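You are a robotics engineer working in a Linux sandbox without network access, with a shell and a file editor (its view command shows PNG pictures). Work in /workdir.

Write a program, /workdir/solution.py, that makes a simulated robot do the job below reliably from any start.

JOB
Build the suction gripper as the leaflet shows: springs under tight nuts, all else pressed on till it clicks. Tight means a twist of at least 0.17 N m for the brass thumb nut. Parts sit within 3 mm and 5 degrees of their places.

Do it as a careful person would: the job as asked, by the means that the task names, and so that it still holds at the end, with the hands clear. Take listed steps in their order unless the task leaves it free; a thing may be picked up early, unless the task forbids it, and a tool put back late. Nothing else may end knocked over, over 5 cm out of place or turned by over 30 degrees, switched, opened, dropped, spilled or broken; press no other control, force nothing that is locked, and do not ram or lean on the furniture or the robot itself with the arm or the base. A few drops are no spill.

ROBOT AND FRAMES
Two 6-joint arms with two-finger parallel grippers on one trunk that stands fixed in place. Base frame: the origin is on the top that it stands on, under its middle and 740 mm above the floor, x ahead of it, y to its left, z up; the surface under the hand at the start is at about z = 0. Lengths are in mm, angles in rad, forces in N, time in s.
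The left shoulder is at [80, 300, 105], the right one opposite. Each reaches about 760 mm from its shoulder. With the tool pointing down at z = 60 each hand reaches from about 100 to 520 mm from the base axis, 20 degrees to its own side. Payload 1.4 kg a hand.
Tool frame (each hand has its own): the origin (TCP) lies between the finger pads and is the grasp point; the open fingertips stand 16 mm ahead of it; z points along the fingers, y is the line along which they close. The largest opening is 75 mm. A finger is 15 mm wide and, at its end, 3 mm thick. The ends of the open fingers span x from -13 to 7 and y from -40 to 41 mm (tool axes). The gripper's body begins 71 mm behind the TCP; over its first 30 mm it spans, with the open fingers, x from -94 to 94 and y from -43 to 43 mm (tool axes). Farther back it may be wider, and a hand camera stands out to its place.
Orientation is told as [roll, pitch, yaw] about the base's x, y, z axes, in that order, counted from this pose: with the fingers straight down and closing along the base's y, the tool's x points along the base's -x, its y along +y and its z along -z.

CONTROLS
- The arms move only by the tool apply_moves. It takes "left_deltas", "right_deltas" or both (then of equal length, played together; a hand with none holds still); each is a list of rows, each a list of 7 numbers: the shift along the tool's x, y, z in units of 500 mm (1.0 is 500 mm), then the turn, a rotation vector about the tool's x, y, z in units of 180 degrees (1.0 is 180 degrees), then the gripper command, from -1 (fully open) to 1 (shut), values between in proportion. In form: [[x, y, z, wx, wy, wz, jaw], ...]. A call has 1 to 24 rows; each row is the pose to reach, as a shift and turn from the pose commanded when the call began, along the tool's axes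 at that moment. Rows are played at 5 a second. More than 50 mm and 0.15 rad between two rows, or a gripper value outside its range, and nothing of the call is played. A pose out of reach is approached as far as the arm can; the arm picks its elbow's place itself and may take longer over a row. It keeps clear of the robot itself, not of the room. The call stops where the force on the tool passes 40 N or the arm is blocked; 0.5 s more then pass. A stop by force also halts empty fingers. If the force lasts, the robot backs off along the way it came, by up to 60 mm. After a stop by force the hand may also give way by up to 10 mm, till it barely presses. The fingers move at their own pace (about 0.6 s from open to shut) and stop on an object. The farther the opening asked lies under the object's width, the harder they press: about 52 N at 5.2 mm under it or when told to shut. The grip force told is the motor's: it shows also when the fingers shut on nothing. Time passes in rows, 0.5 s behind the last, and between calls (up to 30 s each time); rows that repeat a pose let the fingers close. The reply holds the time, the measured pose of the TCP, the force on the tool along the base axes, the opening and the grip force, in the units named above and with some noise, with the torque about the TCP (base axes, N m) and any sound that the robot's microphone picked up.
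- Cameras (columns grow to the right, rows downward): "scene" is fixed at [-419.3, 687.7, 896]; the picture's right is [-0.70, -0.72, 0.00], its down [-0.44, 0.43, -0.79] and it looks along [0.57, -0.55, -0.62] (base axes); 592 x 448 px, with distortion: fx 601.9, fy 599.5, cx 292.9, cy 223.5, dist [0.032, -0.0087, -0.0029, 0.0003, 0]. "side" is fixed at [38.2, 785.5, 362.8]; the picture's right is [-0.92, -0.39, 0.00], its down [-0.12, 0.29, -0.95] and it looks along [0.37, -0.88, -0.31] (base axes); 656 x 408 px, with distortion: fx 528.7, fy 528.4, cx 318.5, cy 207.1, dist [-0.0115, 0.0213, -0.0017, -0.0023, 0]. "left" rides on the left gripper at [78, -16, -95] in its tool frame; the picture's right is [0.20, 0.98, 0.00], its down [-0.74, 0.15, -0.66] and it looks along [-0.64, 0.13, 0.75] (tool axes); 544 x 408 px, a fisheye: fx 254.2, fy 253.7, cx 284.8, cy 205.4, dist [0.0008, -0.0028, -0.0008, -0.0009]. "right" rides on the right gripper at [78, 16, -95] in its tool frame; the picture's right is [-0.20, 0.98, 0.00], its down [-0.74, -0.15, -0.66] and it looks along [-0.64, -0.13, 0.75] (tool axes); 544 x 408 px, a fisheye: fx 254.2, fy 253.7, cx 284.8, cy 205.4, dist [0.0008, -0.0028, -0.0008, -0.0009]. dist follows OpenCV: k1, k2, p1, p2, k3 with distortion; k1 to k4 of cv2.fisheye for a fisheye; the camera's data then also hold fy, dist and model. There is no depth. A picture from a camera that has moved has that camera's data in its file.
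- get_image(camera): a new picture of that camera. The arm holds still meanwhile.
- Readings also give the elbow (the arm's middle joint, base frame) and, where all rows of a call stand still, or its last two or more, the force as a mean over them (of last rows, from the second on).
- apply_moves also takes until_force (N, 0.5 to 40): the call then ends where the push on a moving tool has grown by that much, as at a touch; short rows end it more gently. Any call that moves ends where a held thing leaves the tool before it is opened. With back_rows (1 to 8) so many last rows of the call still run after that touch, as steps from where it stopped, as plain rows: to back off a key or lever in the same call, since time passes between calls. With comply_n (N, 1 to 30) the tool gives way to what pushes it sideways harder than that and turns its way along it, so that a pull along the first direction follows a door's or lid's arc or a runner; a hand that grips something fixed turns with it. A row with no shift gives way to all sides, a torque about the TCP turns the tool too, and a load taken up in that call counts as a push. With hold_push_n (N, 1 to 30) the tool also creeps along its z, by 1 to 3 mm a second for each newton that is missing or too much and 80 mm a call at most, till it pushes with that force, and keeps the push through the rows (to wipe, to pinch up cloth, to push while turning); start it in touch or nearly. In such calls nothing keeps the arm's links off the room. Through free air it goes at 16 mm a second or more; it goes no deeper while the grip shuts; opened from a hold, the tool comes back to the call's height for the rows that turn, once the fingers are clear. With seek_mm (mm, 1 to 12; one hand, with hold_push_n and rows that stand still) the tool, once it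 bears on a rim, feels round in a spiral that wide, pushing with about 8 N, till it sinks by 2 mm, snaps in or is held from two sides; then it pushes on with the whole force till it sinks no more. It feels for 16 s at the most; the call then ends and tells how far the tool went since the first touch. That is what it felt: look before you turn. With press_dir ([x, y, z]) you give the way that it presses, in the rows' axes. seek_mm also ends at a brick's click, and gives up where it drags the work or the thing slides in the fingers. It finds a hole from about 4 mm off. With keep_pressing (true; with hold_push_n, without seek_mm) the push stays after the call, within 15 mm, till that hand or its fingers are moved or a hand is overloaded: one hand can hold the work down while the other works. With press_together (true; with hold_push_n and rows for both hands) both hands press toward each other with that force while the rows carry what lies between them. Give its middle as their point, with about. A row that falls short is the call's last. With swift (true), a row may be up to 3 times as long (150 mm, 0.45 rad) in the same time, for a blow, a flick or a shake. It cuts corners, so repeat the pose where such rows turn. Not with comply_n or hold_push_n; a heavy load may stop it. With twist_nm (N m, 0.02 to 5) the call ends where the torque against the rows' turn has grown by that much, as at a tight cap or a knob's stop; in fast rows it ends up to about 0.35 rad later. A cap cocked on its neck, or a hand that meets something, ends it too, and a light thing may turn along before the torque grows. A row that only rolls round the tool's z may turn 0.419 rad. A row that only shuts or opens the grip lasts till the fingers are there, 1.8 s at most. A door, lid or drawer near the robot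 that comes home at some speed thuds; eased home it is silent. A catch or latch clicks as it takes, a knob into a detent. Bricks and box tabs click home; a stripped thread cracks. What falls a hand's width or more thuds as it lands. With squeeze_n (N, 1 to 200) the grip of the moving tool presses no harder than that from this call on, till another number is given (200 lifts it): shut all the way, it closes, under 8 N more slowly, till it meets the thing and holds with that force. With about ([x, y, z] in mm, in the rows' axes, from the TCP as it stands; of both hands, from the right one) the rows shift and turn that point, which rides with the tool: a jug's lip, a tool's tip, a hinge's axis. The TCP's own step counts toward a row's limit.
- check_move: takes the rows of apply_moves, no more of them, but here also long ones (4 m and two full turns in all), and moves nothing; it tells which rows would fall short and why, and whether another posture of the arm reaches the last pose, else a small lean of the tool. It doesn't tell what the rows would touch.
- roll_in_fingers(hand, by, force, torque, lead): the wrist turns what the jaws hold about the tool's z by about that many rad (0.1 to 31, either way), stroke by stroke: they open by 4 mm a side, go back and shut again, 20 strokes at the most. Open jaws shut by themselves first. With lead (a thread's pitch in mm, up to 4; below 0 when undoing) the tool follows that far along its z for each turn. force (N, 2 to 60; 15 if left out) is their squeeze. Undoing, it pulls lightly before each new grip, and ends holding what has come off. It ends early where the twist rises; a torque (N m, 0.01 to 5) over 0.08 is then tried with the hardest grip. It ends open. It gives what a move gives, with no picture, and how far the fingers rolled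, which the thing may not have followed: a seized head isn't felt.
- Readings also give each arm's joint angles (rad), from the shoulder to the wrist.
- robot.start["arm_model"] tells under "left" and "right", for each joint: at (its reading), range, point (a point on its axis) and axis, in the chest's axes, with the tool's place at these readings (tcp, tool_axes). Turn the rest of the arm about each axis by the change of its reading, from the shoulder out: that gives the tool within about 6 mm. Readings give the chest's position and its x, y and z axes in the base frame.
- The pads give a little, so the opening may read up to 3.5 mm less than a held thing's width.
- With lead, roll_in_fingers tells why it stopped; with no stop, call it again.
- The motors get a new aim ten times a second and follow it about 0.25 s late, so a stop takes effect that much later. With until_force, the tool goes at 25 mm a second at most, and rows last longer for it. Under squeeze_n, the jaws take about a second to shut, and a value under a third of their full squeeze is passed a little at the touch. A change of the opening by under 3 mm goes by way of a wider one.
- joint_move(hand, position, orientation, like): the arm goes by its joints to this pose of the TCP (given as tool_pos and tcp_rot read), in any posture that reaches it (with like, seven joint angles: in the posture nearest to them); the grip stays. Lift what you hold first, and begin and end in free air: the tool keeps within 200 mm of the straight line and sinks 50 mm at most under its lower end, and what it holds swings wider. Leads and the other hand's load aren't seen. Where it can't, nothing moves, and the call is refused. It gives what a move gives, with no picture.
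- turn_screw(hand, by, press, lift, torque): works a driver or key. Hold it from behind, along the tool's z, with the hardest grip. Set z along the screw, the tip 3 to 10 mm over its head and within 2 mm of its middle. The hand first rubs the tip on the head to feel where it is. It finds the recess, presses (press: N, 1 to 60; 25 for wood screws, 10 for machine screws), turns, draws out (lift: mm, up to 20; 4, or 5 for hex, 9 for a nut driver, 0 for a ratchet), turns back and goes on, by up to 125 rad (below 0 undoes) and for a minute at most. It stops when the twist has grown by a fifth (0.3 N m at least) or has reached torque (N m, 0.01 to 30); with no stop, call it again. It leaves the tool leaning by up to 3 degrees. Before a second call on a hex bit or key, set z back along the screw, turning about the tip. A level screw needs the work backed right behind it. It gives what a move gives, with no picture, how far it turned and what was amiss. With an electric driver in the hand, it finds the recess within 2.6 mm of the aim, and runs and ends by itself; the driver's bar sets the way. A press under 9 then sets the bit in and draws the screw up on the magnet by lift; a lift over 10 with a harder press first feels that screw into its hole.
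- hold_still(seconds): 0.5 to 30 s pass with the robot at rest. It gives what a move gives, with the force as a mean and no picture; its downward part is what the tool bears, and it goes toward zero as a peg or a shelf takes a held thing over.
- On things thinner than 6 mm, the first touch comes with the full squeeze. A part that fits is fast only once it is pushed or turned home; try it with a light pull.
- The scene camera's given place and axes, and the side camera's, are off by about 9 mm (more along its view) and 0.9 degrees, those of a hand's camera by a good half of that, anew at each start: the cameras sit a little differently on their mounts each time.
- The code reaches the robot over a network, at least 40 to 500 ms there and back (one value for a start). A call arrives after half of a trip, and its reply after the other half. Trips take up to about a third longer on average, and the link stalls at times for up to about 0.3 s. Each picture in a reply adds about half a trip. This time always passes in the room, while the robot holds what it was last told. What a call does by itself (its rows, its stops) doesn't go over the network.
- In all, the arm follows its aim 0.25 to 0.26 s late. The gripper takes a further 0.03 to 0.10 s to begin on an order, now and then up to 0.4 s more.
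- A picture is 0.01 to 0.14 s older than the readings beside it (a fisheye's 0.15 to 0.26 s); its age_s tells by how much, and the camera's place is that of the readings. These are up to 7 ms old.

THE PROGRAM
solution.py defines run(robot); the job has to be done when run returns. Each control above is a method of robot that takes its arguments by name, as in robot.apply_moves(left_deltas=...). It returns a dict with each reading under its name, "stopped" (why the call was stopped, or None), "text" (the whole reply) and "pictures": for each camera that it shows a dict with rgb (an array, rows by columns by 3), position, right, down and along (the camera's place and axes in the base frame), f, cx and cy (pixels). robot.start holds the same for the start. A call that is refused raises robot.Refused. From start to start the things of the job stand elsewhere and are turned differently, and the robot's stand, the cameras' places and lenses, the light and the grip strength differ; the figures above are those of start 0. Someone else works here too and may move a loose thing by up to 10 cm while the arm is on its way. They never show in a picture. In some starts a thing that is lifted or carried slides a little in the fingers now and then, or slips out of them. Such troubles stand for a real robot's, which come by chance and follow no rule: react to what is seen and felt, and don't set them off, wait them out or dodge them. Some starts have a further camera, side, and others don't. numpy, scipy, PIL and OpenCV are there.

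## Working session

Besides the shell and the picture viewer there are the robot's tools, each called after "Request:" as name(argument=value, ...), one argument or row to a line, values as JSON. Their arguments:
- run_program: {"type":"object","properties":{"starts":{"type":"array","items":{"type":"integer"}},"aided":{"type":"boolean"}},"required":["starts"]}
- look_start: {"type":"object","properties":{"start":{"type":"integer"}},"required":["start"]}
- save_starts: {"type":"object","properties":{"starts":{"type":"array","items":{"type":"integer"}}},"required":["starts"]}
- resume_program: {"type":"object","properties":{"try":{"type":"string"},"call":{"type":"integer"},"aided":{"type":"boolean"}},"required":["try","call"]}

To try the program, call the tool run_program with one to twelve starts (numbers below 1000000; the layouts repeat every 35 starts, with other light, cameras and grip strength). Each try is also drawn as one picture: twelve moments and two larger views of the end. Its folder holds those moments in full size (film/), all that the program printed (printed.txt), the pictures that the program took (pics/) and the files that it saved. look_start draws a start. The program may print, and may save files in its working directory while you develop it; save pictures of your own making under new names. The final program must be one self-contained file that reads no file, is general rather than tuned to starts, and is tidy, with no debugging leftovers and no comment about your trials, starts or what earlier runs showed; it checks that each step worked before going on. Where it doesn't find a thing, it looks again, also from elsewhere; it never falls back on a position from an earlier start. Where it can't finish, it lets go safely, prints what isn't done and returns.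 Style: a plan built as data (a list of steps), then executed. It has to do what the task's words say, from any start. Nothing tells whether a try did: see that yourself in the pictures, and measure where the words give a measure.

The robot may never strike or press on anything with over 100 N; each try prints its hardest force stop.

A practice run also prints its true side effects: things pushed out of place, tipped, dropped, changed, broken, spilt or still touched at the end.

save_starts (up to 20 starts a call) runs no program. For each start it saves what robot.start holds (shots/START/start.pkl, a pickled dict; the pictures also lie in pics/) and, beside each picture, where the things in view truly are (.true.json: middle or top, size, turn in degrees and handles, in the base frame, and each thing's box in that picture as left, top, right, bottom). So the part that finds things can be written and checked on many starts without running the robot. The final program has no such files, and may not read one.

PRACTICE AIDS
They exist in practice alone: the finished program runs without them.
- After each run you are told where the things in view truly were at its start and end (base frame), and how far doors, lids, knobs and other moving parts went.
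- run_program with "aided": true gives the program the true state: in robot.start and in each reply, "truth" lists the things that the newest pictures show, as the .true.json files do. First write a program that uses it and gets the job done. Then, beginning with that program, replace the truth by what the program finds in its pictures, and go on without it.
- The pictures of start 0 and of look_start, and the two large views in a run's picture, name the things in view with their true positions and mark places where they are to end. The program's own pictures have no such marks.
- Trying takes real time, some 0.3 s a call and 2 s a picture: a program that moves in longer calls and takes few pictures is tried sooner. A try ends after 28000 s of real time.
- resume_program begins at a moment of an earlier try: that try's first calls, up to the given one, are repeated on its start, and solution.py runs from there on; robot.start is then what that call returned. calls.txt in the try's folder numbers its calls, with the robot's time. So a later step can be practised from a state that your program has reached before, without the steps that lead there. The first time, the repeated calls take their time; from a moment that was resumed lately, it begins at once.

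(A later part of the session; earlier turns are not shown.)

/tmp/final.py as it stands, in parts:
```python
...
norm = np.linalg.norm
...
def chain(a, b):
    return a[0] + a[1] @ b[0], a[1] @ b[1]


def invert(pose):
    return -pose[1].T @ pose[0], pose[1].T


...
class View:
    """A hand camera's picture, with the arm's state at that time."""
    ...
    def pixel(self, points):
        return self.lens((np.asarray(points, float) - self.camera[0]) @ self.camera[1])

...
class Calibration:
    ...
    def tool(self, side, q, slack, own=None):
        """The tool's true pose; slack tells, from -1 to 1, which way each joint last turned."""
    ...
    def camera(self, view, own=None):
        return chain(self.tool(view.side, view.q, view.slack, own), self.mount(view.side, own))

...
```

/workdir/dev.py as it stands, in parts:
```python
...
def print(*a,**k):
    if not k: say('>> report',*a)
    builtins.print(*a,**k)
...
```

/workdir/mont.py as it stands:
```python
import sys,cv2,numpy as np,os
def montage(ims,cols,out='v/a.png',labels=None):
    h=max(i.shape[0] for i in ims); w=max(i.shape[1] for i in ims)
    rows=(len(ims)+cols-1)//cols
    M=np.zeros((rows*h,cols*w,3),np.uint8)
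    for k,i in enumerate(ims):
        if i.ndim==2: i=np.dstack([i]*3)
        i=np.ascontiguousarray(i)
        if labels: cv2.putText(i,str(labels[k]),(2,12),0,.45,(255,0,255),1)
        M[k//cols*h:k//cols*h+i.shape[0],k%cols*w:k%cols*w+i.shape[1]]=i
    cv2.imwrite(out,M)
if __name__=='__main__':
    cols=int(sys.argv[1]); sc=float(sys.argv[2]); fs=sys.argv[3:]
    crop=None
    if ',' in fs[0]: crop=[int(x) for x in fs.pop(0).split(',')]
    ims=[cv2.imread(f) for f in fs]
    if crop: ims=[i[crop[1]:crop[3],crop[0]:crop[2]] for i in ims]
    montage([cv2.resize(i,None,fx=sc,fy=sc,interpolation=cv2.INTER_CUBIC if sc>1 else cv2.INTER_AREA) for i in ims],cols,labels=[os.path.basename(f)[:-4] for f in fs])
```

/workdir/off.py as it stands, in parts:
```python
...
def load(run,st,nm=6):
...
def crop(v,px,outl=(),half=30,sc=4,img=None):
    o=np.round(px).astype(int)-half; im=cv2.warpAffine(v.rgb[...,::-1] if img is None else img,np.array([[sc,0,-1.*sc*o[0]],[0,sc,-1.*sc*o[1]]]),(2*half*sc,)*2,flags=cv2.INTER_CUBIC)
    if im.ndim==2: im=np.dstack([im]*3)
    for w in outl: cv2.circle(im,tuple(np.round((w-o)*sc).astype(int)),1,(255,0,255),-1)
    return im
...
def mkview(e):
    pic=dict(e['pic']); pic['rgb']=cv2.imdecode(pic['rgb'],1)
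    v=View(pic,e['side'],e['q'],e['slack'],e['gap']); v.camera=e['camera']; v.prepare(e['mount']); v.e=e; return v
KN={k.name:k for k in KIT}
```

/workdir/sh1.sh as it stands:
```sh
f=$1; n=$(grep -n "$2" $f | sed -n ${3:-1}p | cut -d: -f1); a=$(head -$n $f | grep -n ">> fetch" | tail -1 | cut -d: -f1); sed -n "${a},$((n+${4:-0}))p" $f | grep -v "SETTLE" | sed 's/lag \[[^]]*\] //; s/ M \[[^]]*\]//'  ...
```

Request:
run_program(
  starts=[36,158,161,162,163,164,165,166,167,168,169,170],
  aided=true,
)

```text
start 36: the program ran to its end; ended at 1572 s after 638 calls; force stops 0; side effects: none; picture: runs/033_start36/film.png
truly, at the start (base frame, mm): spring middle [466.0, 208.0, 13.0], turned 15.0 degrees; spring middle [436.0, -118.0, 13.0], turned 51.0 degrees; spring middle [280.0, 68.0, 13.0], turned 86.0 degrees; spring middle [584.0, 118.0, 13.0], turned 143.0 degrees; vacuum ejector middle [320.0, 276.0, 16.0], turned 107.0 degrees; silencer middle [191.0, 99.0, 13.0], turned -55.0 degrees; box probe middle [459.0, 52.0, 26.0], turned -119.0 degrees; blanking cap middle [200.0, -225.0, 9.0], turned -160.0 degrees; blanking cap middle [601.0, -368.0, 9.0], turned -21.0 degrees; brass thumb nut middle [374.0, -213.0, 8.0], turned 110.0 degrees; suction cup middle [335.0, -380.0, 19.0], turned -152.0 degrees; brass thumb nut middle [537.0, 348.0, 8.0], turned 20.0 degrees; suction cup middle [432.0, -240.0, 19.0], turned 87.0 degrees; brass thumb nut middle [479.0, -110.0, 8.0], turned 159.0 degrees; suction cup middle [544.0, -117.0, 19.0], turned 74.0 degrees; brass thumb nut middle [388.0, 235.0, 8.0], turned 148.0 degrees
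truly, at the end (base frame, mm): spring middle [385.0, 36.0, 63.0], turned -12.0 degrees; spring middle [295.0, -136.0, 63.0], turned 25.0 degrees; spring middle [385.0, -136.0, 63.0], turned -50.0 degrees; spring middle [295.0, 35.0, 63.0], turned 99.0 degrees; vacuum ejector middle [340.0, -26.0, 66.0], turned 90.0 degrees; silencer middle [340.0, -26.0, 87.0], turned -82.0 degrees; box probe middle [340.0, -88.0, 76.0], turned -141.0 degrees; blanking cap middle [290.0, -50.0, 59.0], turned -106.0 degrees; blanking cap middle [390.0, -50.0, 59.0], turned 1.0 degrees; brass thumb nut middle [385.0, -135.0, 84.0], turned 123.0 degrees; suction cup middle [295.0, -135.0, 113.0], turned -100.0 degrees; brass thumb nut middle [295.0, 35.0, 84.0], turned -47.0 degrees; suction cup middle [295.0, 35.0, 113.0], turned 133.0 degrees; brass thumb nut middle [295.0, -135.0, 84.0], turned 177.0 degrees; suction cup middle [385.0, -135.0, 113.0], turned 80.0 degrees; brass thumb nut middle [385.0, 35.0, 84.0], turned 102.0 degrees
Trying again, as the spring does not show between the fingers.
The gripper is built.

start 158: the program ran to its end; ended at 1654 s after 707 calls; force stops 0; side effects: none; picture: runs/033_start158/film.png
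truly, at the start (base frame, mm): spring middle [506.0, 155.0, 13.0], turned -85.0 degrees; spring middle [184.0, 11.0, 13.0], turned 112.0 degrees; spring middle [304.0, 325.0, 13.0], turned 168.0 degrees; spring middle [255.0, 399.0, 13.0], turned 179.0 degrees; vacuum ejector middle [420.0, 236.0, 16.0], turned 77.0 degrees; silencer middle [497.0, 112.0, 13.0], turned 170.0 degrees; box probe middle [330.0, -69.0, 26.0], turned 98.0 degrees; blanking cap middle [364.0, -303.0, 9.0], turned 45.0 degrees; blanking cap middle [576.0, -286.0, 9.0], turned 12.0 degrees; brass thumb nut middle [399.0, -91.0, 8.0], turned 126.0 degrees; suction cup middle [434.0, 171.0, 19.0], turned -13.0 degrees; brass thumb nut middle [334.0, 374.0, 8.0], turned -43.0 degrees; suction cup middle [361.0, 190.0, 19.0], turned -8.0 degrees; brass thumb nut middle [528.0, 423.0, 8.0], turned -5.0 degrees; suction cup middle [405.0, -428.0, 19.0], turned -148.0 degrees; brass thumb nut middle [555.0, 327.0, 8.0], turned -112.0 degrees
truly, at the end (base frame, mm): spring middle [294.0, 135.0, 63.0], turned -104.0 degrees; spring middle [385.0, -35.0, 63.0], turned 80.0 degrees; spring middle [295.0, -35.0, 63.0], turned 107.0 degrees; spring middle [385.0, 135.0, 63.0], turned 123.0 degrees; vacuum ejector middle [340.0, 74.0, 66.0], turned -90.0 degrees; silencer middle [340.0, 74.0, 87.0], turned 132.0 degrees; box probe middle [340.0, 12.0, 76.0], turned 142.0 degrees; blanking cap middle [290.0, 50.0, 59.0], turned 102.0 degrees; blanking cap middle [390.0, 50.0, 59.0], turned 50.0 degrees; brass thumb nut middle [385.0, -35.0, 84.0], turned -143.0 degrees; suction cup middle [386.0, 134.0, 113.0], turned -34.0 degrees; brass thumb nut middle [295.0, -35.0, 84.0], turned -131.0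 degrees; suction cup middle [295.0, -35.0, 113.0], turned -20.0 degrees; brass thumb nut middle [385.0, 135.0, 84.0], turned -72.0 degrees; suction cup middle [295.0, 135.0, 113.0], turned 64.0 degrees; brass thumb nut middle [295.0, 135.0, 84.0], turned -76.0 degrees
Trying again, as the blanking cap is no longer where it was.
Trying again, as the fingers closed to 22.6 mm on the box probe.
Trying again, as the right arm was stopped: stopped in row 23 (right hand): the held thing left the tool; the commanded pose is now the measured one.
The gripper is built.

start 161: the program ran to its end; ended at 1346 s after 591 calls; force stops 0; side effects: none; picture: runs/033_start161/film.png
truly, at the start (base frame, mm): spring middle [378.0, 440.0, 13.0], turned 40.0 degrees; spring middle [298.0, 414.0, 13.0], turned -80.0 degrees; spring middle [373.0, 276.0, 13.0], turned -149.0 degrees; spring middle [400.0, 197.0, 13.0], turned 95.0 degrees; vacuum ejector middle [569.0, 367.0, 16.0], turned 162.0 degrees; silencer middle [481.0, 58.0, 13.0], turned 174.0 degrees; box probe middle [556.0, -322.0, 26.0], turned -95.0 degrees; blanking cap middle [436.0, -49.0, 9.0], turned -138.0 degrees; blanking cap middle [289.0, -276.0, 9.0], turned -24.0 degrees; brass thumb nut middle [215.0, 4.0, 8.0], turned -14.0 degrees; suction cup middle [531.0, 21.0, 19.0], turned 82.0 degrees; brass thumb nut middle [229.0, 106.0, 8.0], turned 90.0 degrees; suction cup middle [243.0, -175.0, 19.0], turned 136.0 degrees; brass thumb nut middle [516.0, 304.0, 8.0], turned 98.0 degrees; suction cup middle [362.0, -258.0, 19.0], turned -89.0 degrees; brass thumb nut middle [287.0, 205.0, 8.0], turned -176.0 degrees
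truly, at the end (base frame, mm): spring middle [295.0, -35.0, 63.0], turned -39.0 degrees; spring middle [295.0, 135.0, 63.0], turned -134.0 degrees; spring middle [386.0, -35.0, 63.0], turned 167.0 degrees; spring middle [385.0, 135.0, 63.0], turned 53.0 degrees; vacuum ejector middle [340.0, 74.0, 66.0], turned 90.0 degrees; silencer middle [340.0, 74.0, 87.0], turned 165.0 degrees; box probe middle [340.0, 12.0, 76.0], turned -43.0 degrees; blanking cap middle [290.0, 50.0, 59.0], turned -92.0 degrees; blanking cap middle [390.0, 50.0, 59.0], turned 19.0 degrees; brass thumb nut middle [295.0, -35.0, 84.0], turned -47.0 degrees; suction cup middle [294.0, -34.0, 113.0], turned 55.0 degrees; brass thumb nut middle [385.0, -35.0, 84.0], turned 38.0 degrees; suction cup middle [385.0, 135.0, 113.0], turned 175.0 degrees; brass thumb nut middle [295.0, 135.0, 84.0], turned 48.0 degrees; suction cup middle [295.0, 135.0, 113.0], turned -35.0 degrees; brass thumb nut middle [385.0, 135.0, 84.0], turned 149.0 degrees
Trying again, as the right arm was stopped: stopped in row 18 (right hand): the held thing left the tool; the commanded pose is now the measured one.
The gripper is built.

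start 162: the program ran to its end; ended at 3942 s after 1712 calls; force stops 0; side effects: none; picture: runs/033_start162/film.png
truly, at the start (base frame, mm): spring middle [289.0, -123.0, 13.0], turned -136.0 degrees; spring middle [387.0, -23.0, 13.0], turned 127.0 degrees; spring middle [535.0, 357.0, 13.0], turned 76.0 degrees; spring middle [255.0, 150.0, 13.0], turned -19.0 degrees; vacuum ejector middle [275.0, 336.0, 16.0], turned 174.0 degrees; silencer middle [497.0, -32.0, 13.0], turned -48.0 degrees; box probe middle [350.0, -181.0, 26.0], turned 48.0 degrees; blanking cap middle [320.0, -228.0, 9.0], turned 179.0 degrees; blanking cap middle [514.0, -395.0, 9.0], turned -15.0 degrees; brass thumb nut middle [350.0, 197.0, 8.0], turned 167.0 degrees; suction cup middle [416.0, -333.0, 19.0], turned 169.0 degrees; brass thumb nut middle [401.0, 230.0, 8.0], turned -61.0 degrees; suction cup middle [146.0, -421.0, 19.0], turned 47.0 degrees; brass thumb nut middle [316.0, 267.0, 8.0], turned 124.0 degrees; suction cup middle [463.0, -132.0, 19.0], turned 109.0 degrees; brass thumb nut middle [143.0, -32.0, 8.0], turned 70.0 degrees
truly, at the end (base frame, mm): spring middle [244.0, 85.0, 63.0], turned 84.0 degrees; spring middle [335.0, 85.0, 63.0], turned -25.0 degrees; spring middle [245.0, -85.0, 63.0], turned -61.0 degrees; vacuum ejector middle [290.0, 24.0, 66.0], turned 90.0 degrees; silencer middle [290.0, 24.0, 87.0], turned -2.0 degrees; box probe middle [290.0, -38.0, 76.0], turned 75.0 degrees; blanking cap middle [340.0, 0.0, 59.0], turned -128.0 degrees; blanking cap middle [240.0, 0.0, 59.0], turned 56.0 degrees; brass thumb nut middle [335.0, -85.0, 84.0], turned 118.0 degrees; suction cup middle [335.0, 85.0, 113.0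], turned -130.0 degrees; brass thumb nut middle [335.0, 85.0, 84.0], turned -107.0 degrees; suction cup middle [335.0, -85.0, 113.0], turned 176.0 degrees; brass thumb nut middle [245.0, 85.0, 84.0], turned 66.0 degrees; suction cup middle [245.0, -85.0, 113.0], turned 139.0 degrees; brass thumb nut middle [245.0, -85.0, 84.0], turned 33.0 degrees; suction cup middle [245.0, 85.0, 113.0], turned 77.0 degrees
Trying again, as the vacuum ejector is no longer where it was.
Trying again, as the left arm was stopped: stopped in row 13 (left hand): the held thing left the tool; the commanded pose is now the measured one.
Trying again, as the spring is no longer where it was.
Trying again, as the spring does not show between the fingers.
Trying again, as the right arm was stopped: stopped in row 11 (right hand): the held thing left the tool; the commanded pose is now the measured one.
Trying again, as the spring is no longer where it was.
Trying again, as the spring is no longer where it was.
The gripper is built.

start 163: the program ran to its end; ended at 1407 s after 586 calls; force stops 0; side effects: none; picture: runs/033_start163/film.png
truly, at the start (base frame, mm): spring middle [151.0, -81.0, 13.0], turned -137.0 degrees; spring middle [384.0, 91.0, 13.0], turned 41.0 degrees; spring middle [479.0, -129.0, 13.0], turned 89.0 degrees; spring middle [555.0, 111.0, 13.0], turned 20.0 degrees; vacuum ejector middle [461.0, -252.0, 16.0], turned 90.0 degrees; silencer middle [456.0, -28.0, 13.0], turned 106.0 degrees; box probe middle [476.0, -609.0, 26.0], turned 102.0 degrees; blanking cap middle [419.0, -380.0, 9.0], turned 78.0 degrees; blanking cap middle [398.0, -314.0, 9.0], turned -83.0 degrees; brass thumb nut middle [463.0, 71.0, 8.0], turned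 25.0 degrees; suction cup middle [478.0, -543.0, 19.0], turned -40.0 degrees; brass thumb nut middle [517.0, 23.0, 8.0], turned 9.0 degrees; suction cup middle [145.0, -488.0, 19.0], turned -8.0 degrees; brass thumb nut middle [413.0, -23.0, 8.0], turned 74.0 degrees; suction cup middle [290.0, -362.0, 19.0], turned -114.0 degrees; brass thumb nut middle [348.0, 209.0, 8.0], turned -157.0 degrees
truly, at the end (base frame, mm): spring middle [385.0, -235.0, 63.0], turned 154.0 degrees; spring middle [385.0, -64.0, 63.0], turned 35.0 degrees; spring middle [295.0, -235.0, 63.0], turned 74.0 degrees; spring middle [295.0, -64.0, 63.0], turned -17.0 degrees; vacuum ejector middle [340.0, -126.0, 66.0], turned 90.0 degrees; silencer middle [340.0, -126.0, 87.0], turned 130.0 degrees; box probe middle [340.0, -188.0, 76.0], turned 161.0 degrees; blanking cap middle [290.0, -150.0, 59.0], turned 124.0 degrees; blanking cap middle [390.0, -150.0, 59.0], turned -56.0 degrees; brass thumb nut middle [295.0, -235.0, 84.0], turned -16.0 degrees; suction cup middle [295.0, -235.0, 113.0], turned 5.0 degrees; brass thumb nut middle [295.0, -65.0, 84.0], turned -31.0 degrees; suction cup middle [386.0, -64.0, 113.0], turned 93.0 degrees; brass thumb nut middle [385.0, -235.0, 84.0], turned 29.0 degrees; suction cup middle [295.0, -65.0, 113.0], turned -58.0 degrees; brass thumb nut middle [385.0, -65.0, 84.0], turned 155.0 degrees
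The gripper is built.

start 164: the program ran to its end; ended at 1256 s after 571 calls; force stops 0; side effects: none; picture: runs/033_start164/film.png
truly, at the start (base frame, mm): spring middle [458.0, -132.0, 13.0], turned 19.0 degrees; spring middle [498.0, 125.0, 13.0], turned 33.0 degrees; spring middle [283.0, 261.0, 13.0], turned 25.0 degrees; spring middle [301.0, 50.0, 13.0], turned 79.0 degrees; vacuum ejector middle [460.0, 45.0, 16.0], turned -165.0 degrees; silencer middle [360.0, 36.0, 13.0], turned -167.0 degrees; box probe middle [373.0, -439.0, 26.0], turned -78.0 degrees; blanking cap middle [500.0, -47.0, 9.0], turned -14.0 degrees; blanking cap middle [497.0, -618.0, 9.0], turned 167.0 degrees; brass thumb nut middle [506.0, -102.0, 8.0], turned -73.0 degrees; suction cup middle [447.0, -412.0, 19.0], turned 38.0 degrees; brass thumb nut middle [185.0, -205.0, 8.0], turned -43.0 degrees; suction cup middle [291.0, -343.0, 19.0], turned 35.0 degrees; brass thumb nut middle [276.0, -19.0, 8.0], turned 22.0 degrees; suction cup middle [425.0, -283.0, 19.0], turned 19.0 degrees; brass thumb nut middle [171.0, 93.0, 8.0], turned 45.0 degrees
truly, at the end (base frame, mm): spring middle [294.0, -235.0, 63.0], turned -11.0 degrees; spring middle [294.0, -65.0, 63.0], turned -12.0 degrees; spring middle [385.0, -64.0, 63.0], turned -14.0 degrees; spring middle [385.0, -235.0, 63.0], turned 38.0 degrees; vacuum ejector middle [340.0, -126.0, 66.0], turned -90.0 degrees; silencer middle [340.0, -126.0, 87.0], turned 177.0 degrees; box probe middle [340.0, -188.0, 76.0], turned -32.0 degrees; blanking cap middle [290.0, -150.0, 59.0], turned -23.0 degrees; blanking cap middle [390.0, -150.0, 59.0], turned -132.0 degrees; brass thumb nut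 middle [295.0, -65.0, 84.0], turned -67.0 degrees; suction cup middle [385.0, -65.0, 113.0], turned 91.0 degrees; brass thumb nut middle [295.0, -235.0, 84.0], turned -47.0 degrees; suction cup middle [295.0, -65.0, 114.0], turned 91.0 degrees; brass thumb nut middle [385.0, -65.0, 84.0], turned -57.0 degrees; suction cup middle [296.0, -235.0, 113.0], turned 43.0 degrees; brass thumb nut middle [385.0, -235.0, 84.0], turned -40.0 degrees
Trying again, as the spring is no longer where it was.
Trying again, as the spring is no longer where it was.
The gripper is built.

start 165: the program ran to its end; ended at 1300 s after 580 calls; force stops 0; side effects: none; picture: runs/033_start165/film.png
truly, at the start (base frame, mm): spring middle [544.0, 88.0, 13.0], turned 6.0 degrees; spring middle [308.0, 219.0, 13.0], turned -56.0 degrees; spring middle [154.0, -82.0, 13.0], turned 40.0 degrees; spring middle [373.0, 213.0, 13.0], turned -49.0 degrees; vacuum ejector middle [203.0, -169.0, 16.0], turned -64.0 degrees; silencer middle [510.0, -85.0, 13.0], turned -2.0 degrees; box probe middle [438.0, -80.0, 26.0], turned 23.0 degrees; blanking cap middle [390.0, -358.0, 9.0], turned 102.0 degrees; blanking cap middle [380.0, -477.0, 9.0], turned 168.0 degrees; brass thumb nut middle [430.0, -253.0, 8.0], turned -35.0 degrees; suction cup middle [234.0, -513.0, 19.0], turned -55.0 degrees; brass thumb nut middle [299.0, 65.0, 8.0], turned -44.0 degrees; suction cup middle [465.0, -183.0, 19.0], turned 165.0 degrees; brass thumb nut middle [461.0, 55.0, 8.0], turned -15.0 degrees; suction cup middle [448.0, -479.0, 19.0], turned -97.0 degrees; brass thumb nut middle [515.0, 39.0, 8.0], turned 147.0 degrees
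truly, at the end (base frame, mm): spring middle [295.0, -65.0, 63.0], turned -25.0 degrees; spring middle [294.0, -235.0, 63.0], turned -107.0 degrees; spring middle [385.0, -235.0, 63.0], turned -22.0 degrees; spring middle [385.0, -64.0, 63.0], turned -83.0 degrees; vacuum ejector middle [340.0, -126.0, 66.0], turned -90.0 degrees; silencer middle [340.0, -126.0, 87.0], turned 4.0 degrees; box probe middle [340.0, -188.0, 76.0], turned 38.0 degrees; blanking cap middle [290.0, -150.0, 59.0], turned 145.0 degrees; blanking cap middle [390.0, -150.0, 59.0], turned -150.0 degrees; brass thumb nut middle [385.0, -235.0, 84.0], turned -34.0 degrees; suction cup middle [295.0, -65.0, 113.0], turned 40.0 degrees; brass thumb nut middle [295.0, -235.0, 84.0], turned -106.0 degrees; suction cup middle [295.0, -235.0, 113.0], turned -173.0 degrees; brass thumb nut middle [385.0, -65.0, 84.0], turned -50.0 degrees; suction cup middle [385.0, -65.0, 113.0], turned -36.0 degrees; brass thumb nut middle [295.0, -65.0, 84.0], turned 99.0 degrees
The gripper is built.

start 166: the program ran to its end; ended at 1563 s after 698 calls; force stops 0; side effects: none; picture: runs/033_start166/film.png
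truly, at the start (base frame, mm): spring middle [546.0, -31.0, 13.0], turned -99.0 degrees; spring middle [314.0, 222.0, 13.0], turned -113.0 degrees; spring middle [284.0, 275.0, 13.0], turned 28.0 degrees; spring middle [392.0, 385.0, 13.0], turned -77.0 degrees; vacuum ejector middle [133.0, 170.0, 16.0], turned 103.0 degrees; silencer middle [488.0, 329.0, 13.0], turned -151.0 degrees; box probe middle [441.0, 216.0, 26.0], turned -176.0 degrees; blanking cap middle [212.0, -203.0, 9.0], turned 54.0 degrees; blanking cap middle [528.0, 72.0, 9.0], turned -68.0 degrees; brass thumb nut middle [373.0, 218.0, 8.0], turned 170.0 degrees; suction cup middle [547.0, -116.0, 19.0], turned 80.0 degrees; brass thumb nut middle [185.0, 328.0, 8.0], turned 139.0 degrees; suction cup middle [455.0, 80.0, 19.0], turned 122.0 degrees; brass thumb nut middle [226.0, 40.0, 8.0], turned -93.0 degrees; suction cup middle [165.0, -70.0, 19.0], turned 130.0 degrees; brass thumb nut middle [442.0, 465.0, 8.0], turned -23.0 degrees
truly, at the end (base frame, mm): spring middle [295.0, 135.0, 63.0], turned -67.0 degrees; spring middle [295.0, -36.0, 63.0], turned -153.0 degrees; spring middle [385.0, -34.0, 63.0], turned -14.0 degrees; spring middle [384.0, 135.0, 63.0], turned -117.0 degrees; vacuum ejector middle [340.0, 74.0, 66.0], turned 90.0 degrees; silencer middle [340.0, 74.0, 87.0], turned 166.0 degrees; box probe middle [340.0, 12.0, 76.0], turned 150.0 degrees; blanking cap middle [390.0, 50.0, 59.0], turned 88.0 degrees; blanking cap middle [290.0, 50.0, 59.0], turned -90.0 degrees; brass thumb nut middle [295.0, -35.0, 84.0], turned 114.0 degrees; suction cup middle [385.0, -35.0, 113.0], turned 54.0 degrees; brass thumb nut middle [295.0, 135.0, 84.0], turned 27.0 degrees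; suction cup middle [385.0, 135.0, 113.0], turned 169.0 degrees; brass thumb nut middle [385.0, -35.0, 84.0], turned -142.0 degrees; suction cup middle [295.0, 135.0, 113.0], turned 170.0 degrees; brass thumb nut middle [385.0, 135.0, 84.0], turned -87.0 degrees
Trying again, as the right arm was stopped: a pose was out of reach.
Trying again, as the right arm was stopped: a pose was out of reach.
Trying again, as the suction cup is no longer where it was.
The gripper is built.

start 167: the program ran to its end; ended at 1406 s after 593 calls; force stops 0; side effects: none; picture: runs/033_start167/film.png
truly, at the start (base frame, mm): spring middle [569.0, -41.0, 13.0], turned 158.0 degrees; spring middle [461.0, -22.0, 13.0], turned -158.0 degrees; spring middle [539.0, -92.0, 13.0], turned -175.0 degrees; spring middle [142.0, -20.0, 13.0], turned 96.0 degrees; vacuum ejector middle [515.0, -28.0, 16.0], turned -19.0 degrees; silencer middle [450.0, -107.0, 13.0], turned -57.0 degrees; box probe middle [301.0, -382.0, 26.0], turned 108.0 degrees; blanking cap middle [503.0, -356.0, 9.0], turned -172.0 degrees; blanking cap middle [424.0, -579.0, 9.0], turned -30.0 degrees; brass thumb nut middle [193.0, -175.0, 8.0], turned -124.0 degrees; suction cup middle [449.0, -408.0, 19.0], turned -19.0 degrees; brass thumb nut middle [469.0, -264.0, 8.0], turned -4.0 degrees; suction cup middle [235.0, -435.0, 19.0], turned -11.0 degrees; brass thumb nut middle [221.0, -316.0, 8.0], turned 101.0 degrees; suction cup middle [513.0, -512.0, 19.0], turned -153.0 degrees; brass thumb nut middle [315.0, 0.0, 8.0], turned 120.0 degrees
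truly, at the end (base frame, mm): spring middle [294.0, -165.0, 63.0], turned 170.0 degrees; spring middle [295.0, -335.0, 63.0], turned 159.0 degrees; spring middle [385.0, -165.0, 63.0], turned -174.0 degrees; spring middle [385.0, -335.0, 63.0], turned 19.0 degrees; vacuum ejector middle [340.0, -226.0, 66.0], turned 90.0 degrees; silencer middle [340.0, -226.0, 87.0], turned -68.0 degrees; box probe middle [340.0, -288.0, 76.0], turned -162.0 degrees; blanking cap middle [290.0, -250.0, 59.0], turned -154.0 degrees; blanking cap middle [390.0, -250.0, 59.0], turned 16.0 degrees; brass thumb nut middle [295.0, -165.0, 84.0], turned -134.0 degrees; suction cup middle [296.0, -165.0, 113.0], turned 26.0 degrees; brass thumb nut middle [385.0, -335.0, 84.0], turned -32.0 degrees; suction cup middle [295.0, -335.0, 113.0], turned 80.0 degrees; brass thumb nut middle [385.0, -165.0, 84.0], turned 44.0 degrees; suction cup middle [386.0, -335.0, 113.0], turned -135.0 degrees; brass thumb nut middle [295.0, -335.0, 84.0], turned 41.0 degrees
Trying again, as the suction cup has shifted in the fingers.
The gripper is built.

start 168: the program ran to its end; ended at 1317 s after 578 calls; force stops 0; side effects: none; picture: runs/033_start168/film.png
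truly, at the start (base frame, mm): spring middle [316.0, -189.0, 13.0], turned -161.0 degrees; spring middle [472.0, 128.0, 13.0], turned 142.0 degrees; spring middle [536.0, -76.0, 13.0], turned -179.0 degrees; spring middle [300.0, 173.0, 13.0], turned 55.0 degrees; vacuum ejector middle [446.0, 39.0, 16.0], turned -84.0 degrees; silencer middle [402.0, 112.0, 13.0], turned 135.0 degrees; box probe middle [287.0, -400.0, 26.0], turned 27.0 degrees; blanking cap middle [298.0, -472.0, 9.0], turned 177.0 degrees; blanking cap middle [540.0, -421.0, 9.0], turned -19.0 degrees; brass thumb nut middle [338.0, 397.0, 8.0], turned -2.0 degrees; suction cup middle [443.0, -77.0, 19.0], turned -2.0 degrees; brass thumb nut middle [399.0, 157.0, 8.0], turned 15.0 degrees; suction cup middle [150.0, -93.0, 19.0], turned -41.0 degrees; brass thumb nut middle [507.0, 53.0, 8.0], turned 102.0 degrees; suction cup middle [357.0, -391.0, 19.0], turned 111.0 degrees; brass thumb nut middle [239.0, 89.0, 8.0], turned 61.0 degrees
truly, at the end (base frame, mm): spring middle [294.0, -135.0, 63.0], turned -59.0 degrees; spring middle [295.0, 35.0, 63.0], turned 117.0 degrees; spring middle [385.0, -136.0, 63.0], turned -179.0 degrees; spring middle [385.0, 35.0, 63.0], turned 37.0 degrees; vacuum ejector middle [340.0, -26.0, 66.0], turned -90.0 degrees; silencer middle [340.0, -26.0, 87.0], turned 80.0 degrees; box probe middle [340.0, -88.0, 76.0], turned 89.0 degrees; blanking cap middle [290.0, -50.0, 59.0], turned -99.0 degrees; blanking cap middle [390.0, -50.0, 59.0], turned 43.0 degrees; brass thumb nut middle [385.0, 35.0, 84.0], turned -77.0 degrees; suction cup middle [296.0, -134.0, 113.0], turned 59.0 degrees; brass thumb nut middle [295.0, -135.0, 84.0], turned -37.0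 degrees; suction cup middle [295.0, 35.0, 113.0], turned -11.0 degrees; brass thumb nut middle [295.0, 35.0, 84.0], turned 65.0 degrees; suction cup middle [385.0, 35.0, 113.0], turned 174.0 degrees; brass thumb nut middle [385.0, -135.0, 84.0], turned 31.0 degrees
Trying again, as the brass thumb nut is no longer where it was.
Trying again, as the brass thumb nut is no longer where it was.
The gripper is built.

start 169: the program ran to its end; ended at 2726 s after 1026 calls; force stops 0; side effects: none; picture: runs/033_start169/film.png
truly, at the start (base frame, mm): spring middle [290.0, 173.0, 13.0], turned 53.0 degrees; spring middle [351.0, 42.0, 13.0], turned -104.0 degrees; spring middle [130.0, -53.0, 13.0], turned -177.0 degrees; spring middle [462.0, 190.0, 13.0], turned -24.0 degrees; vacuum ejector middle [457.0, -114.0, 16.0], turned 84.0 degrees; silencer middle [221.0, -166.0, 13.0], turned 173.0 degrees; box probe middle [358.0, -14.0, 26.0], turned 131.0 degrees; blanking cap middle [392.0, -402.0, 9.0], turned 119.0 degrees; blanking cap middle [248.0, -497.0, 9.0], turned -56.0 degrees; brass thumb nut middle [460.0, -29.0, 8.0], turned -101.0 degrees; suction cup middle [504.0, -187.0, 19.0], turned -83.0 degrees; brass thumb nut middle [244.0, 21.0, 8.0], turned 40.0 degrees; suction cup middle [278.0, -292.0, 19.0], turned 171.0 degrees; brass thumb nut middle [456.0, 91.0, 8.0], turned -86.0 degrees; suction cup middle [435.0, -319.0, 19.0], turned 76.0 degrees; brass thumb nut middle [221.0, 100.0, 8.0], turned 112.0 degrees
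truly, at the end (base frame, mm): spring middle [295.0, -65.0, 63.0], turned 18.0 degrees; spring middle [384.0, -235.0, 63.0], turned -137.0 degrees; spring middle [295.0, -235.0, 63.0], turned 113.0 degrees; spring middle [385.0, -65.0, 63.0], turned -49.0 degrees; vacuum ejector middle [340.0, -126.0, 66.0], turned -90.0 degrees; silencer middle [340.0, -126.0, 87.0], turned 143.0 degrees; box probe middle [340.0, -188.0, 76.0], turned 63.0 degrees; blanking cap middle [290.0, -150.0, 59.0], turned -33.0 degrees; blanking cap middle [390.0, -150.0, 59.0], turned 16.0 degrees; brass thumb nut middle [295.0, -65.0, 84.0], turned -82.0 degrees; suction cup middle [386.0, -235.0, 113.0], turned 102.0 degrees; brass thumb nut middle [295.0, -235.0, 84.0], turned -22.0 degrees; suction cup middle [296.0, -235.0, 113.0], turned -100.0 degrees; brass thumb nut middle [385.0, -65.0, 84.0], turned -125.0 degrees; suction cup middle [295.0, -65.0, 113.0], turned -132.0 degrees; brass thumb nut middle [385.0, -235.0, 84.0], turned 39.0 degrees
Trying again, as the right arm was stopped: stopped in row 11 (right hand): the held thing left the tool; the commanded pose is now the measured one.
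Trying again, as the right arm was stopped: stopped in row 11 (right hand): the held thing left the tool; the commanded pose is now the measured one.
Trying again, as the left arm was stopped: stopped in row 6 (left hand): the held thing left the tool; the commanded pose is now the measured one.
Trying again, as the right arm was stopped: stopped in row 13 (right hand): the held thing left the tool; the commanded pose is now the measured one.
Trying again, as the right arm was stopped: stopped in row 13 (right hand): the held thing left the tool; the commanded pose is now the measured one.
Trying again, as the right arm was stopped: stopped in row 10 (right hand): the held thing left the tool; the commanded pose is now the measured one.
Trying again, as the suction cup has shifted in the fingers.
The gripper is built.

start 170: the program ran to its end; ended at 1423 s after 553 calls; force stops 0; side effects: none; picture: runs/033_start170/film.png
truly, at the start (base frame, mm): spring middle [454.0, 181.0, 13.0], turned 177.0 degrees; spring middle [464.0, -95.0, 13.0], turned -77.0 degrees; spring middle [374.0, 127.0, 13.0], turned 141.0 degrees; spring middle [274.0, 206.0, 13.0], turned -123.0 degrees; vacuum ejector middle [468.0, 234.0, 16.0], turned 105.0 degrees; silencer middle [458.0, 299.0, 13.0], turned 3.0 degrees; box probe middle [462.0, -199.0, 26.0], turned -133.0 degrees; blanking cap middle [330.0, -505.0, 9.0], turned -146.0 degrees; blanking cap middle [232.0, -506.0, 9.0], turned 13.0 degrees; brass thumb nut middle [390.0, -334.0, 8.0], turned 128.0 degrees; suction cup middle [501.0, -439.0, 19.0], turned -88.0 degrees; brass thumb nut middle [158.0, 84.0, 8.0], turned -163.0 degrees; suction cup middle [372.0, 57.0, 19.0], turned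 -33.0 degrees; brass thumb nut middle [226.0, -136.0, 8.0], turned -179.0 degrees; suction cup middle [418.0, -436.0, 19.0], turned 163.0 degrees; brass thumb nut middle [207.0, -89.0, 8.0], turned 149.0 degrees
truly, at the end (base frame, mm): spring middle [294.0, -15.0, 63.0], turned 139.0 degrees; spring middle [384.0, -185.0, 63.0], turned -89.0 degrees; spring middle [294.0, -185.0, 63.0], turned 111.0 degrees; spring middle [384.0, -15.0, 63.0], turned -150.0 degrees; vacuum ejector middle [340.0, -76.0, 66.0], turned 90.0 degrees; silencer middle [340.0, -76.0, 87.0], turned -51.0 degrees; box probe middle [340.0, -138.0, 76.0], turned -129.0 degrees; blanking cap middle [290.0, -100.0, 59.0], turned -67.0 degrees; blanking cap middle [390.0, -100.0, 59.0], turned 95.0 degrees; brass thumb nut middle [385.0, -15.0, 84.0], turned 157.0 degrees; suction cup middle [387.0, -15.0, 113.0], turned -29.0 degrees; brass thumb nut middle [385.0, -185.0, 84.0], turned 124.0 degrees; suction cup middle [385.0, -185.0, 113.0], turned -29.0 degrees; brass thumb nut middle [295.0, -185.0, 84.0], turned 107.0 degrees; suction cup middle [295.0, -15.0, 113.0], turned -125.0 degrees; brass thumb nut middle [295.0, -15.0, 84.0], turned 130.0 degrees
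Trying again, as something is in the way of the right arm.
The gripper is built.
```

```bash
cd /workdir && grep -n "report\|^DONE spring\|^carry.*spring\|^found spring\|^seen spring" runs/033_start162/out.txt | cut -c1-170 | head -70; ls runs/033_start162/film | tail -5; cat fin.py
```

```text
156:>> report Trying again, as the vacuum ejector is no longer where it was.
274:carry left spring [252.9  151.15   0.  ] cost 0.1 lean 0.20 36 [243.47 -84.65  50.  ] True
303:seen spring True true-est [ 0.08 -0.02  0.  ] tilt 0 yaw -60.0
304:DONE spring at (-45, -85) on the plate {'snap': 5}
306:carry left spring [535.17 358.14   0.  ] cost 2.1 lean 0.50 36 [333.6  -84.72  50.  ] True
346:seen spring True true-est [-0.14 -0.03  0.  ] tilt 0 yaw 24.0
347:DONE spring at (45, -85) on the plate {'snap': 5}
349:carry left spring [385.58 -24.45   0.  ] cost 1.5 lean -0.15 36 [333.22  85.28  50.  ] True
370:>> report Trying again, as the left arm was stopped: stopped in row 13 (left hand): the held thing left the tool; the commanded pose is now the measured one.
549:found spring [ 444. -111.    8.] axis [-0.38 -0.93  0.  ] True true-est [ 0.82  0.53 -0.2 ] tilt 90 yaw 158.0
550:found spring [ 295. -124.    8.] axis [-0.07  1.    0.  ] True true-est [-8.52  1.32  4.8 ] tilt 0 yaw -136.0
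552:carry right spring [ 295.71 -136.82    8.2 ] cost 12.4 lean -0.30 34 [ 361.48 -213.73    8.2 ] False
556:>> report Trying again, as the spring is no longer where it was.
581:found spring [ 443. -111.    8.] axis [-0.38 -0.92  0.  ] True true-est [ 1.39  0.18 -0.2 ] tilt 90 yaw 158.0
582:found spring [ 287. -123.   13.] axis [0. 0. 1.] True true-est [-0.35  0.3  -0.  ] tilt 0 yaw -136.0
584:carry right spring [447.87 -98.76   8.2 ] cost 17.2 lean -0.00 48 [ 366.27 -231.48    8.17] False
595:>> report Trying again, as the spring does not show between the fingers.
609:found spring [ 289. -124.   13.] axis [0. 0. 1.] True true-est [-2.5   1.68 -0.  ] tilt 0 yaw -136.0
610:found spring [ 444. -112.    8.] axis [0.36 0.93 0.  ] True true-est [ 0.68  1.08 -0.2 ] tilt 90 yaw 158.0
612:carry right spring [ 438.94 -123.81    8.2 ] cost 20.0 lean 0.30 48 [ 366.27 -231.48    8.2 ] False
783:found spring [ 352. -227.    8.] axis [-0.99  0.15  0.  ] True true-est [-0.01  0.11 -0.2 ] tilt 90 yaw -99.0
784:found spring [ 286. -123.   13.] axis [0. 0. 1.] True true-est [-0.37  0.07 -0.  ] tilt 0 yaw -136.0
786:carry right spring [ 364.86 -228.64    8.2 ] cost 7.1 lean 0.70 43 [ 294.77 -392.45    1.56] False
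811:>> report Trying again, as the right arm was stopped: stopped in row 11 (right hand): the held thing left the tool; the commanded pose is now the measured one.
1048:found spring [ 367. -296.    8.] axis [ 0.16 -0.99  0.  ] True true-est [ 0.6   0.21 -0.2 ] tilt 90 yaw -170.0
1050:carry right spring [ 365.13 -282.85    8.2 ] cost 7.3 lean 0.55 34 [ 294.59 -394.33    2.74] False
1085:found spring [ 292. -395.   13.] axis [0. 0. 1.] True true-est [-0.18  1.69 -0.  ] tilt 180 yaw -78.0
1087:carry right spring [ 292.17 -395.15    0.  ] cost 1.1 lean 0.30 36 [332.16  85.53  50.  ] True
1113:seen spring True
1114:DONE spring at (45, 85) on the plate {'snap': 5, 'thud': 2}
1248:found spring [ 295. -124.    8.] axis [-0.01  1.    0.  ] True
1250:carry right spring [ 295.62 -136.56    8.2 ] cost 13.6 lean 0.70 34 [ 296.23 -377.06    8.2 ] False
1254:>> report Trying again, as the spring is no longer where it was.
1406:found spring [ 295. -124.    8.] axis [0.01 1.   0.  ] True
1408:carry right spring [ 295.15 -136.58    8.2 ] cost 17.1 lean -0.55 43 [ 293.77 -402.94    8.2 ] False
1412:>> report Trying again, as the spring is no longer where it was.
1564:found spring [ 286. -123.   13.] axis [0. 0. 1.] True
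1566:carry right spring [ 286.41 -122.51    0.  ] cost 6.7 lean -0.15 27 [145.  60.   0.] False
1586:found spring [145.  60.  13.] axis [0. 0. 1.] True
1588:carry left spring [145.  60.   0.] cost 0.0 lean 0.10 36 [242.45  85.59  50.  ] True
1622:seen spring True
1623:DONE spring at (-45, 85) on the plate {'snap': 5, 'thud': 2}
2077:>> report The gripper is built.
07_1868s.png
08_2559s.png
09_2994s.png
10_3495s.png
11_3942s.png
import sys,glob,cv2,numpy as np
from mont import montage
ims=[];lab=[]
for r in sorted(glob.glob('runs/'+sys.argv[1]+'*')):
    f=sorted(x for x in glob.glob(r+'/film/*.png'))
    im=cv2.imread(f[int(sys.argv[2]) if len(sys.argv)>2 else -1]); b,g,rr=cv2.split(cv2.GaussianBlur(im,(0,0),1).astype(int))
    m=(g>1.35*rr+10)&(g>1.1*b+4); y,x=np.nonzero(m); d=cv2.blur(cv2.erode(m.astype(np.float32),np.ones((5,5))),(150,110)); y,x=np.nonzero(d>0.99*d.max()); c=(x.mean(),y.mean()+10)
    ims.append(cv2.resize(cv2.getRectSubPix(im,(190,150),c),None,fx=2,fy=2,interpolation=cv2.INTER_CUBIC)); lab.append(r[9:])
montage(ims,4,labels=lab)
```

```bash
cd /workdir && cat > t55.py <<'E'
from off import *
E=pickle.load(open('runs/033_start162/views.pkl','rb'))
print(len(E))
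for e in E[-12:]: print([t['centre'] for t in e['truth'] if t['name']=='spring'])
ims=[]
for e in E[::-1]:
    if 'camera' not in e: continue
    v=View(dict(e['pic'],rgb=None),e['side'],e['q'],e['slack'],e['gap']); v.camera=e['camera']; px=v.pixel((334,-85,63)); d=np.array((334,-85,63))-v.camera[0]
    if 60<px[0]<480 and 30<px[1]<200 and norm(d[:2])>-0.6*d[2]: ims.append(crop(mkview(e),px,(),50,3))
    if len(ims)==4: break
cv2.imwrite('v/a.png',np.hstack(ims))
E
timeout 200 python3 t55.py; for s in 166:"out of reach" 170:"in the way" 158:"fingers closed"; do echo == $s; sh sh1.sh runs/033_start${s%%:*}/out.txt "report.*${s#*:}" 1 0 | tail -16; done
```

```text
567
[[244.0, 85.0, 63.0], [335.0, 85.0, 63.0], [335.0, -85.0, 63.0], [245.0, -85.0, 63.0]]
[[244.0, 85.0, 63.0], [335.0, 85.0, 63.0], [335.0, -85.0, 63.0], [245.0, -85.0, 63.0]]
[[244.0, 85.0, 63.0], [335.0, 85.0, 63.0], [335.0, -85.0, 63.0], [245.0, -85.0, 63.0]]
[[244.0, 85.0, 63.0], [335.0, 85.0, 63.0], [335.0, -85.0, 63.0], [245.0, -85.0, 63.0]]
[[244.0, 85.0, 63.0], [335.0, 85.0, 63.0], [335.0, -85.0, 63.0], [245.0, -85.0, 63.0]]
[[244.0, 85.0, 63.0], [335.0, 85.0, 63.0], [335.0, -85.0, 63.0], [245.0, -85.0, 63.0]]
[[244.0, 85.0, 63.0], [335.0, 85.0, 63.0], [335.0, -85.0, 63.0], [245.0, -85.0, 63.0]]
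[[244.0, 85.0, 63.0], [335.0, 85.0, 63.0], [335.0, -85.0, 63.0], [245.0, -85.0, 63.0]]
[[244.0, 85.0, 63.0], [335.0, 85.0, 63.0], [335.0, -85.0, 63.0], [245.0, -85.0, 63.0]]
[[244.0, 85.0, 63.0], [335.0, 85.0, 63.0], [335.0, -85.0, 63.0], [245.0, -85.0, 63.0]]
[[244.0, 85.0, 63.0], [335.0, 85.0, 63.0], [335.0, -85.0, 63.0], [245.0, -85.0, 63.0]]
[[244.0, 85.0, 63.0], [335.0, 85.0, 63.0], [335.0, -85.0, 63.0], [245.0, -85.0, 63.0]]
== 166:out of reach
>> fetch vacuum ejector at (0, 24) on the plate 260s cpu 20
carry right vacuum ejector [133.13 173.49  -0.  ] cost 1.5 lean 0.40 44 [339.97  75.92  50.  ] True
>> pick 260s cpu 20
   follow17 l 243.2 p [249.8 461.4 175.1] F [-1.2 -1.6 -0.9] gap 31.9 0.1  
   before regain r 200.6 p [ 249.1 -463.5  174.3] F [-0.5  0.7 -0.7] gap 31.9 0.1  
   regain r 244.1 p [ 250.6 -464.9  175.9] F [-0.2 -0.8  0.5] gap 31.9 0.1  
   follow30 r 253.0 p [134.5 165.6  79. ] F [0.9 2.7 0.1] gap 44.2 0.1  
look 35 approach 1 [ 0.25 -1.34  0.08]
   before regain r 254.7 p [134.5 164.8  58.5] F [0.7 0.3 0. ] gap 44.2 0.0  ["right hand out of reach, approached as far as the arm can: ro
   regain r 255.6 p [134.6 166.8  58.9] F [-0.6 -0.6 -0.1] gap 44.2 0.0  
>> report Trying again, as the right arm was stopped: a pose was out of reach.
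== 170:in the way
>> fetch suction cup at (45, -85) on the plate 1609s cpu 41
carry right suction cup [370.7   57.43   0.  ] cost 1.7 lean 0.40 56 [ 383.42 -184.59   94.  ] True
>> pick 1609s cpu 41
   follow23 r 1357.0 p [376.1  49.1  85.6] F [3.  2.7 0.3] gap 56.2 0.0  
look 96 approach 1 [ 0.23 -0.35 -0.64]
   follow4 r 1359.5 p [375.1  50.4  60.5] F [2.2 2.3 0.2] gap 56.2 0.0  
look 97 approach 0 [-0.    0.01  0.01]
   follow8 r 1362.7 p [383.3  49.7  36.1] F [ 4.1 -0.1  8.8] gap 56.2 0.0  
   follow5 r 1364.8 p [386.1  49.9  35.1] F [ 3.   0.2 10.3] gap 56.2 0.0  
>> report Trying again, as something is in the way of the right arm.
== 158:fingers closed
>> fetch box probe at (0, -38) on the plate 345s cpu 24
carry left box probe [328.3  -69.14   0.  ] cost 3.9 lean 0.10 29 [338.47  12.78  50.  ] True
>> pick 350s cpu 29
   follow16 l 300.0 p [325.6 -70.2  89.5] F [-0.6  0.4 -0.1] gap 29.4 0.1  
look 41 approach 3 [0.22 0.41 0.76]
   follow3 l 301.8 p [326.5 -68.1  73.2] F [ 2.4 -2.7  0.8] gap 29.4 0.0  
   follow3 l 303.1 p [327.5 -69.   74.3] F [ 0.7 -0.6 -0.7] gap 29.4 0.2  
look 42 approach 3 [-0.49 -1.06 -0.18]
   follow9 l 306.0 p [328.  -69.8  32.4] F [ 2.9 -3.2  0.4] gap 29.4 0.1  
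   set_op5 l 308.0 p [327.9 -69.9  31.8] F [ 0.7 -1.5  0.6] gap 22.6 31.9  
>> report Trying again, as the fingers closed to 22.6 mm on the box probe.
```

View /workdir/v/a.png

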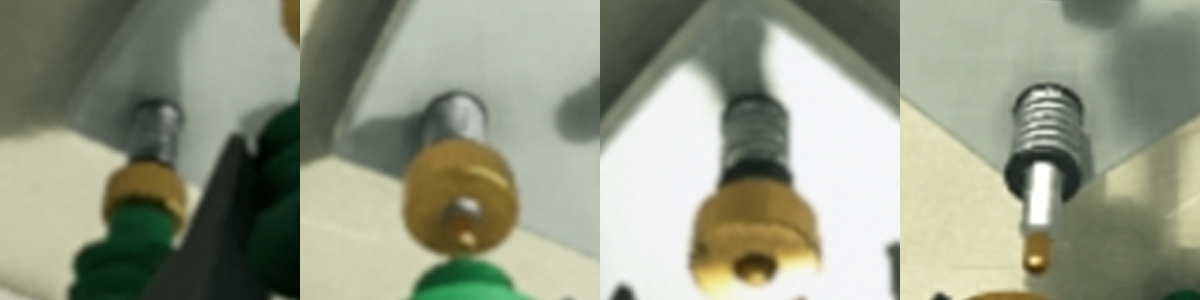

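```bash
cd /workdir && grep "before regain r 254.7" runs/033_start166/out.txt | cut -c100-500; cat > t50.py <<'E'
from off import *
E=pickle.load(open('runs/033_start170/views.pkl','rb')); M=pickle.load(open('runs/033_start170/moves.pkl','rb'))
e=E[97]; tool=chain(e['camera'],invert(e['mount'])); print(tool, e['q'])
for t in e['truth']:
    c=np.array(t['centre']); top=c+(0,0,KN[t['name']].height/2)
    if c[2]>70 or norm(c[:2]-tool[0][:2])<100: print(t['name'],t['centre'],'top in tool frame',(top-(376,50,38))@tool[1])
for m in M[e['move']-1:e['move']+3]: print(m['side'],m['q'],(m['aim']-m['q'])*1000,m['t'],m['F'],m['M'])
a=cv2.imdecode(e['pic']['rgb'],1)[...,::-1]
s=cv2.imread('start0/pics/000_side.png'); cv2.imwrite('v/a.png',np.hstack([a,s]))
E
timeout 100 python3 t50.py
```

```text
05, -0.01, -0.01] gap 44.2 0.0  ["right hand out of reach, approached as far as the arm can: row 3 (row 3: the arm would meet the robot's body; short by 11.0 mm and 0.0 rad)"]
(array([375.07,  50.37,  60.56]), array([[ 0.43, -0.89, -0.18],
       [-0.82, -0.47,  0.34],
       [-0.39, -0.  , -0.92]])) [ 0.79  0.76  1.01  1.23  1.19 -1.25]
spring [384.0, -15.0, 63.0] top in tool frame [ 41.64  23.1  -58.86]
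silencer [340.0, -76.0, 87.0] top in tool frame [ 63.18  90.4  -94.09]
box probe [340.0, -138.0, 76.0] top in tool frame [ 112.95  119.23 -117.31]
brass thumb nut [385.0, -15.0, 84.0] top in tool frame [ 35.85  22.2  -73.78]
suction cup [385.0, -15.0, 113.0] top in tool frame [  20.28   22.16 -110.63]
brass thumb nut [385.0, -185.0, 84.0] top in tool frame [ 174.46  101.25 -132.42]
suction cup [372.0, 57.0, 19.0] top in tool frame [-7.42  0.29  3.13]
brass thumb nut [295.0, -185.0, 84.0] top in tool frame [ 135.87  180.93 -116.21]
suction cup [295.0, -15.0, 113.0] top in tool frame [-18.3  101.84 -94.42]
brass thumb nut [295.0, -15.0, 84.0] top in tool frame [ -2.74 101.88 -57.57]
-1 [ 0.79  0.76  1.01  1.23  1.19 -1.25] [  6.68 -40.76  21.27 -25.79   1.02  -1.53] 1359.5 [2.2 2.3 0.2] [-0.01, 0.08, -0.02]
-1 [ 0.8   0.76  1.1   1.11  1.23 -1.24] [  8.78  29.85  50.43 -41.19 -39.91  13.25] 1362.7 [ 4.1 -0.1  8.8] [-0.5, 0.08, 0.13]
-1 [ 0.79  0.76  1.11  1.1   1.23 -1.25] [  9.16  33.57  40.34 -24.06 -61.25   6.55] 1364.8 [ 3.   0.2 10.3] [-0.53, 0.1, 0.12]
-1 [ 0.78  0.7   0.7   1.42  1.23 -1.26] [ -4.88 -29.18  20.39  -6.29 -19.31 -11.31] 1368.1 [2.6 1.1 1.2] [-0.04, -0.02, 0.0]
```

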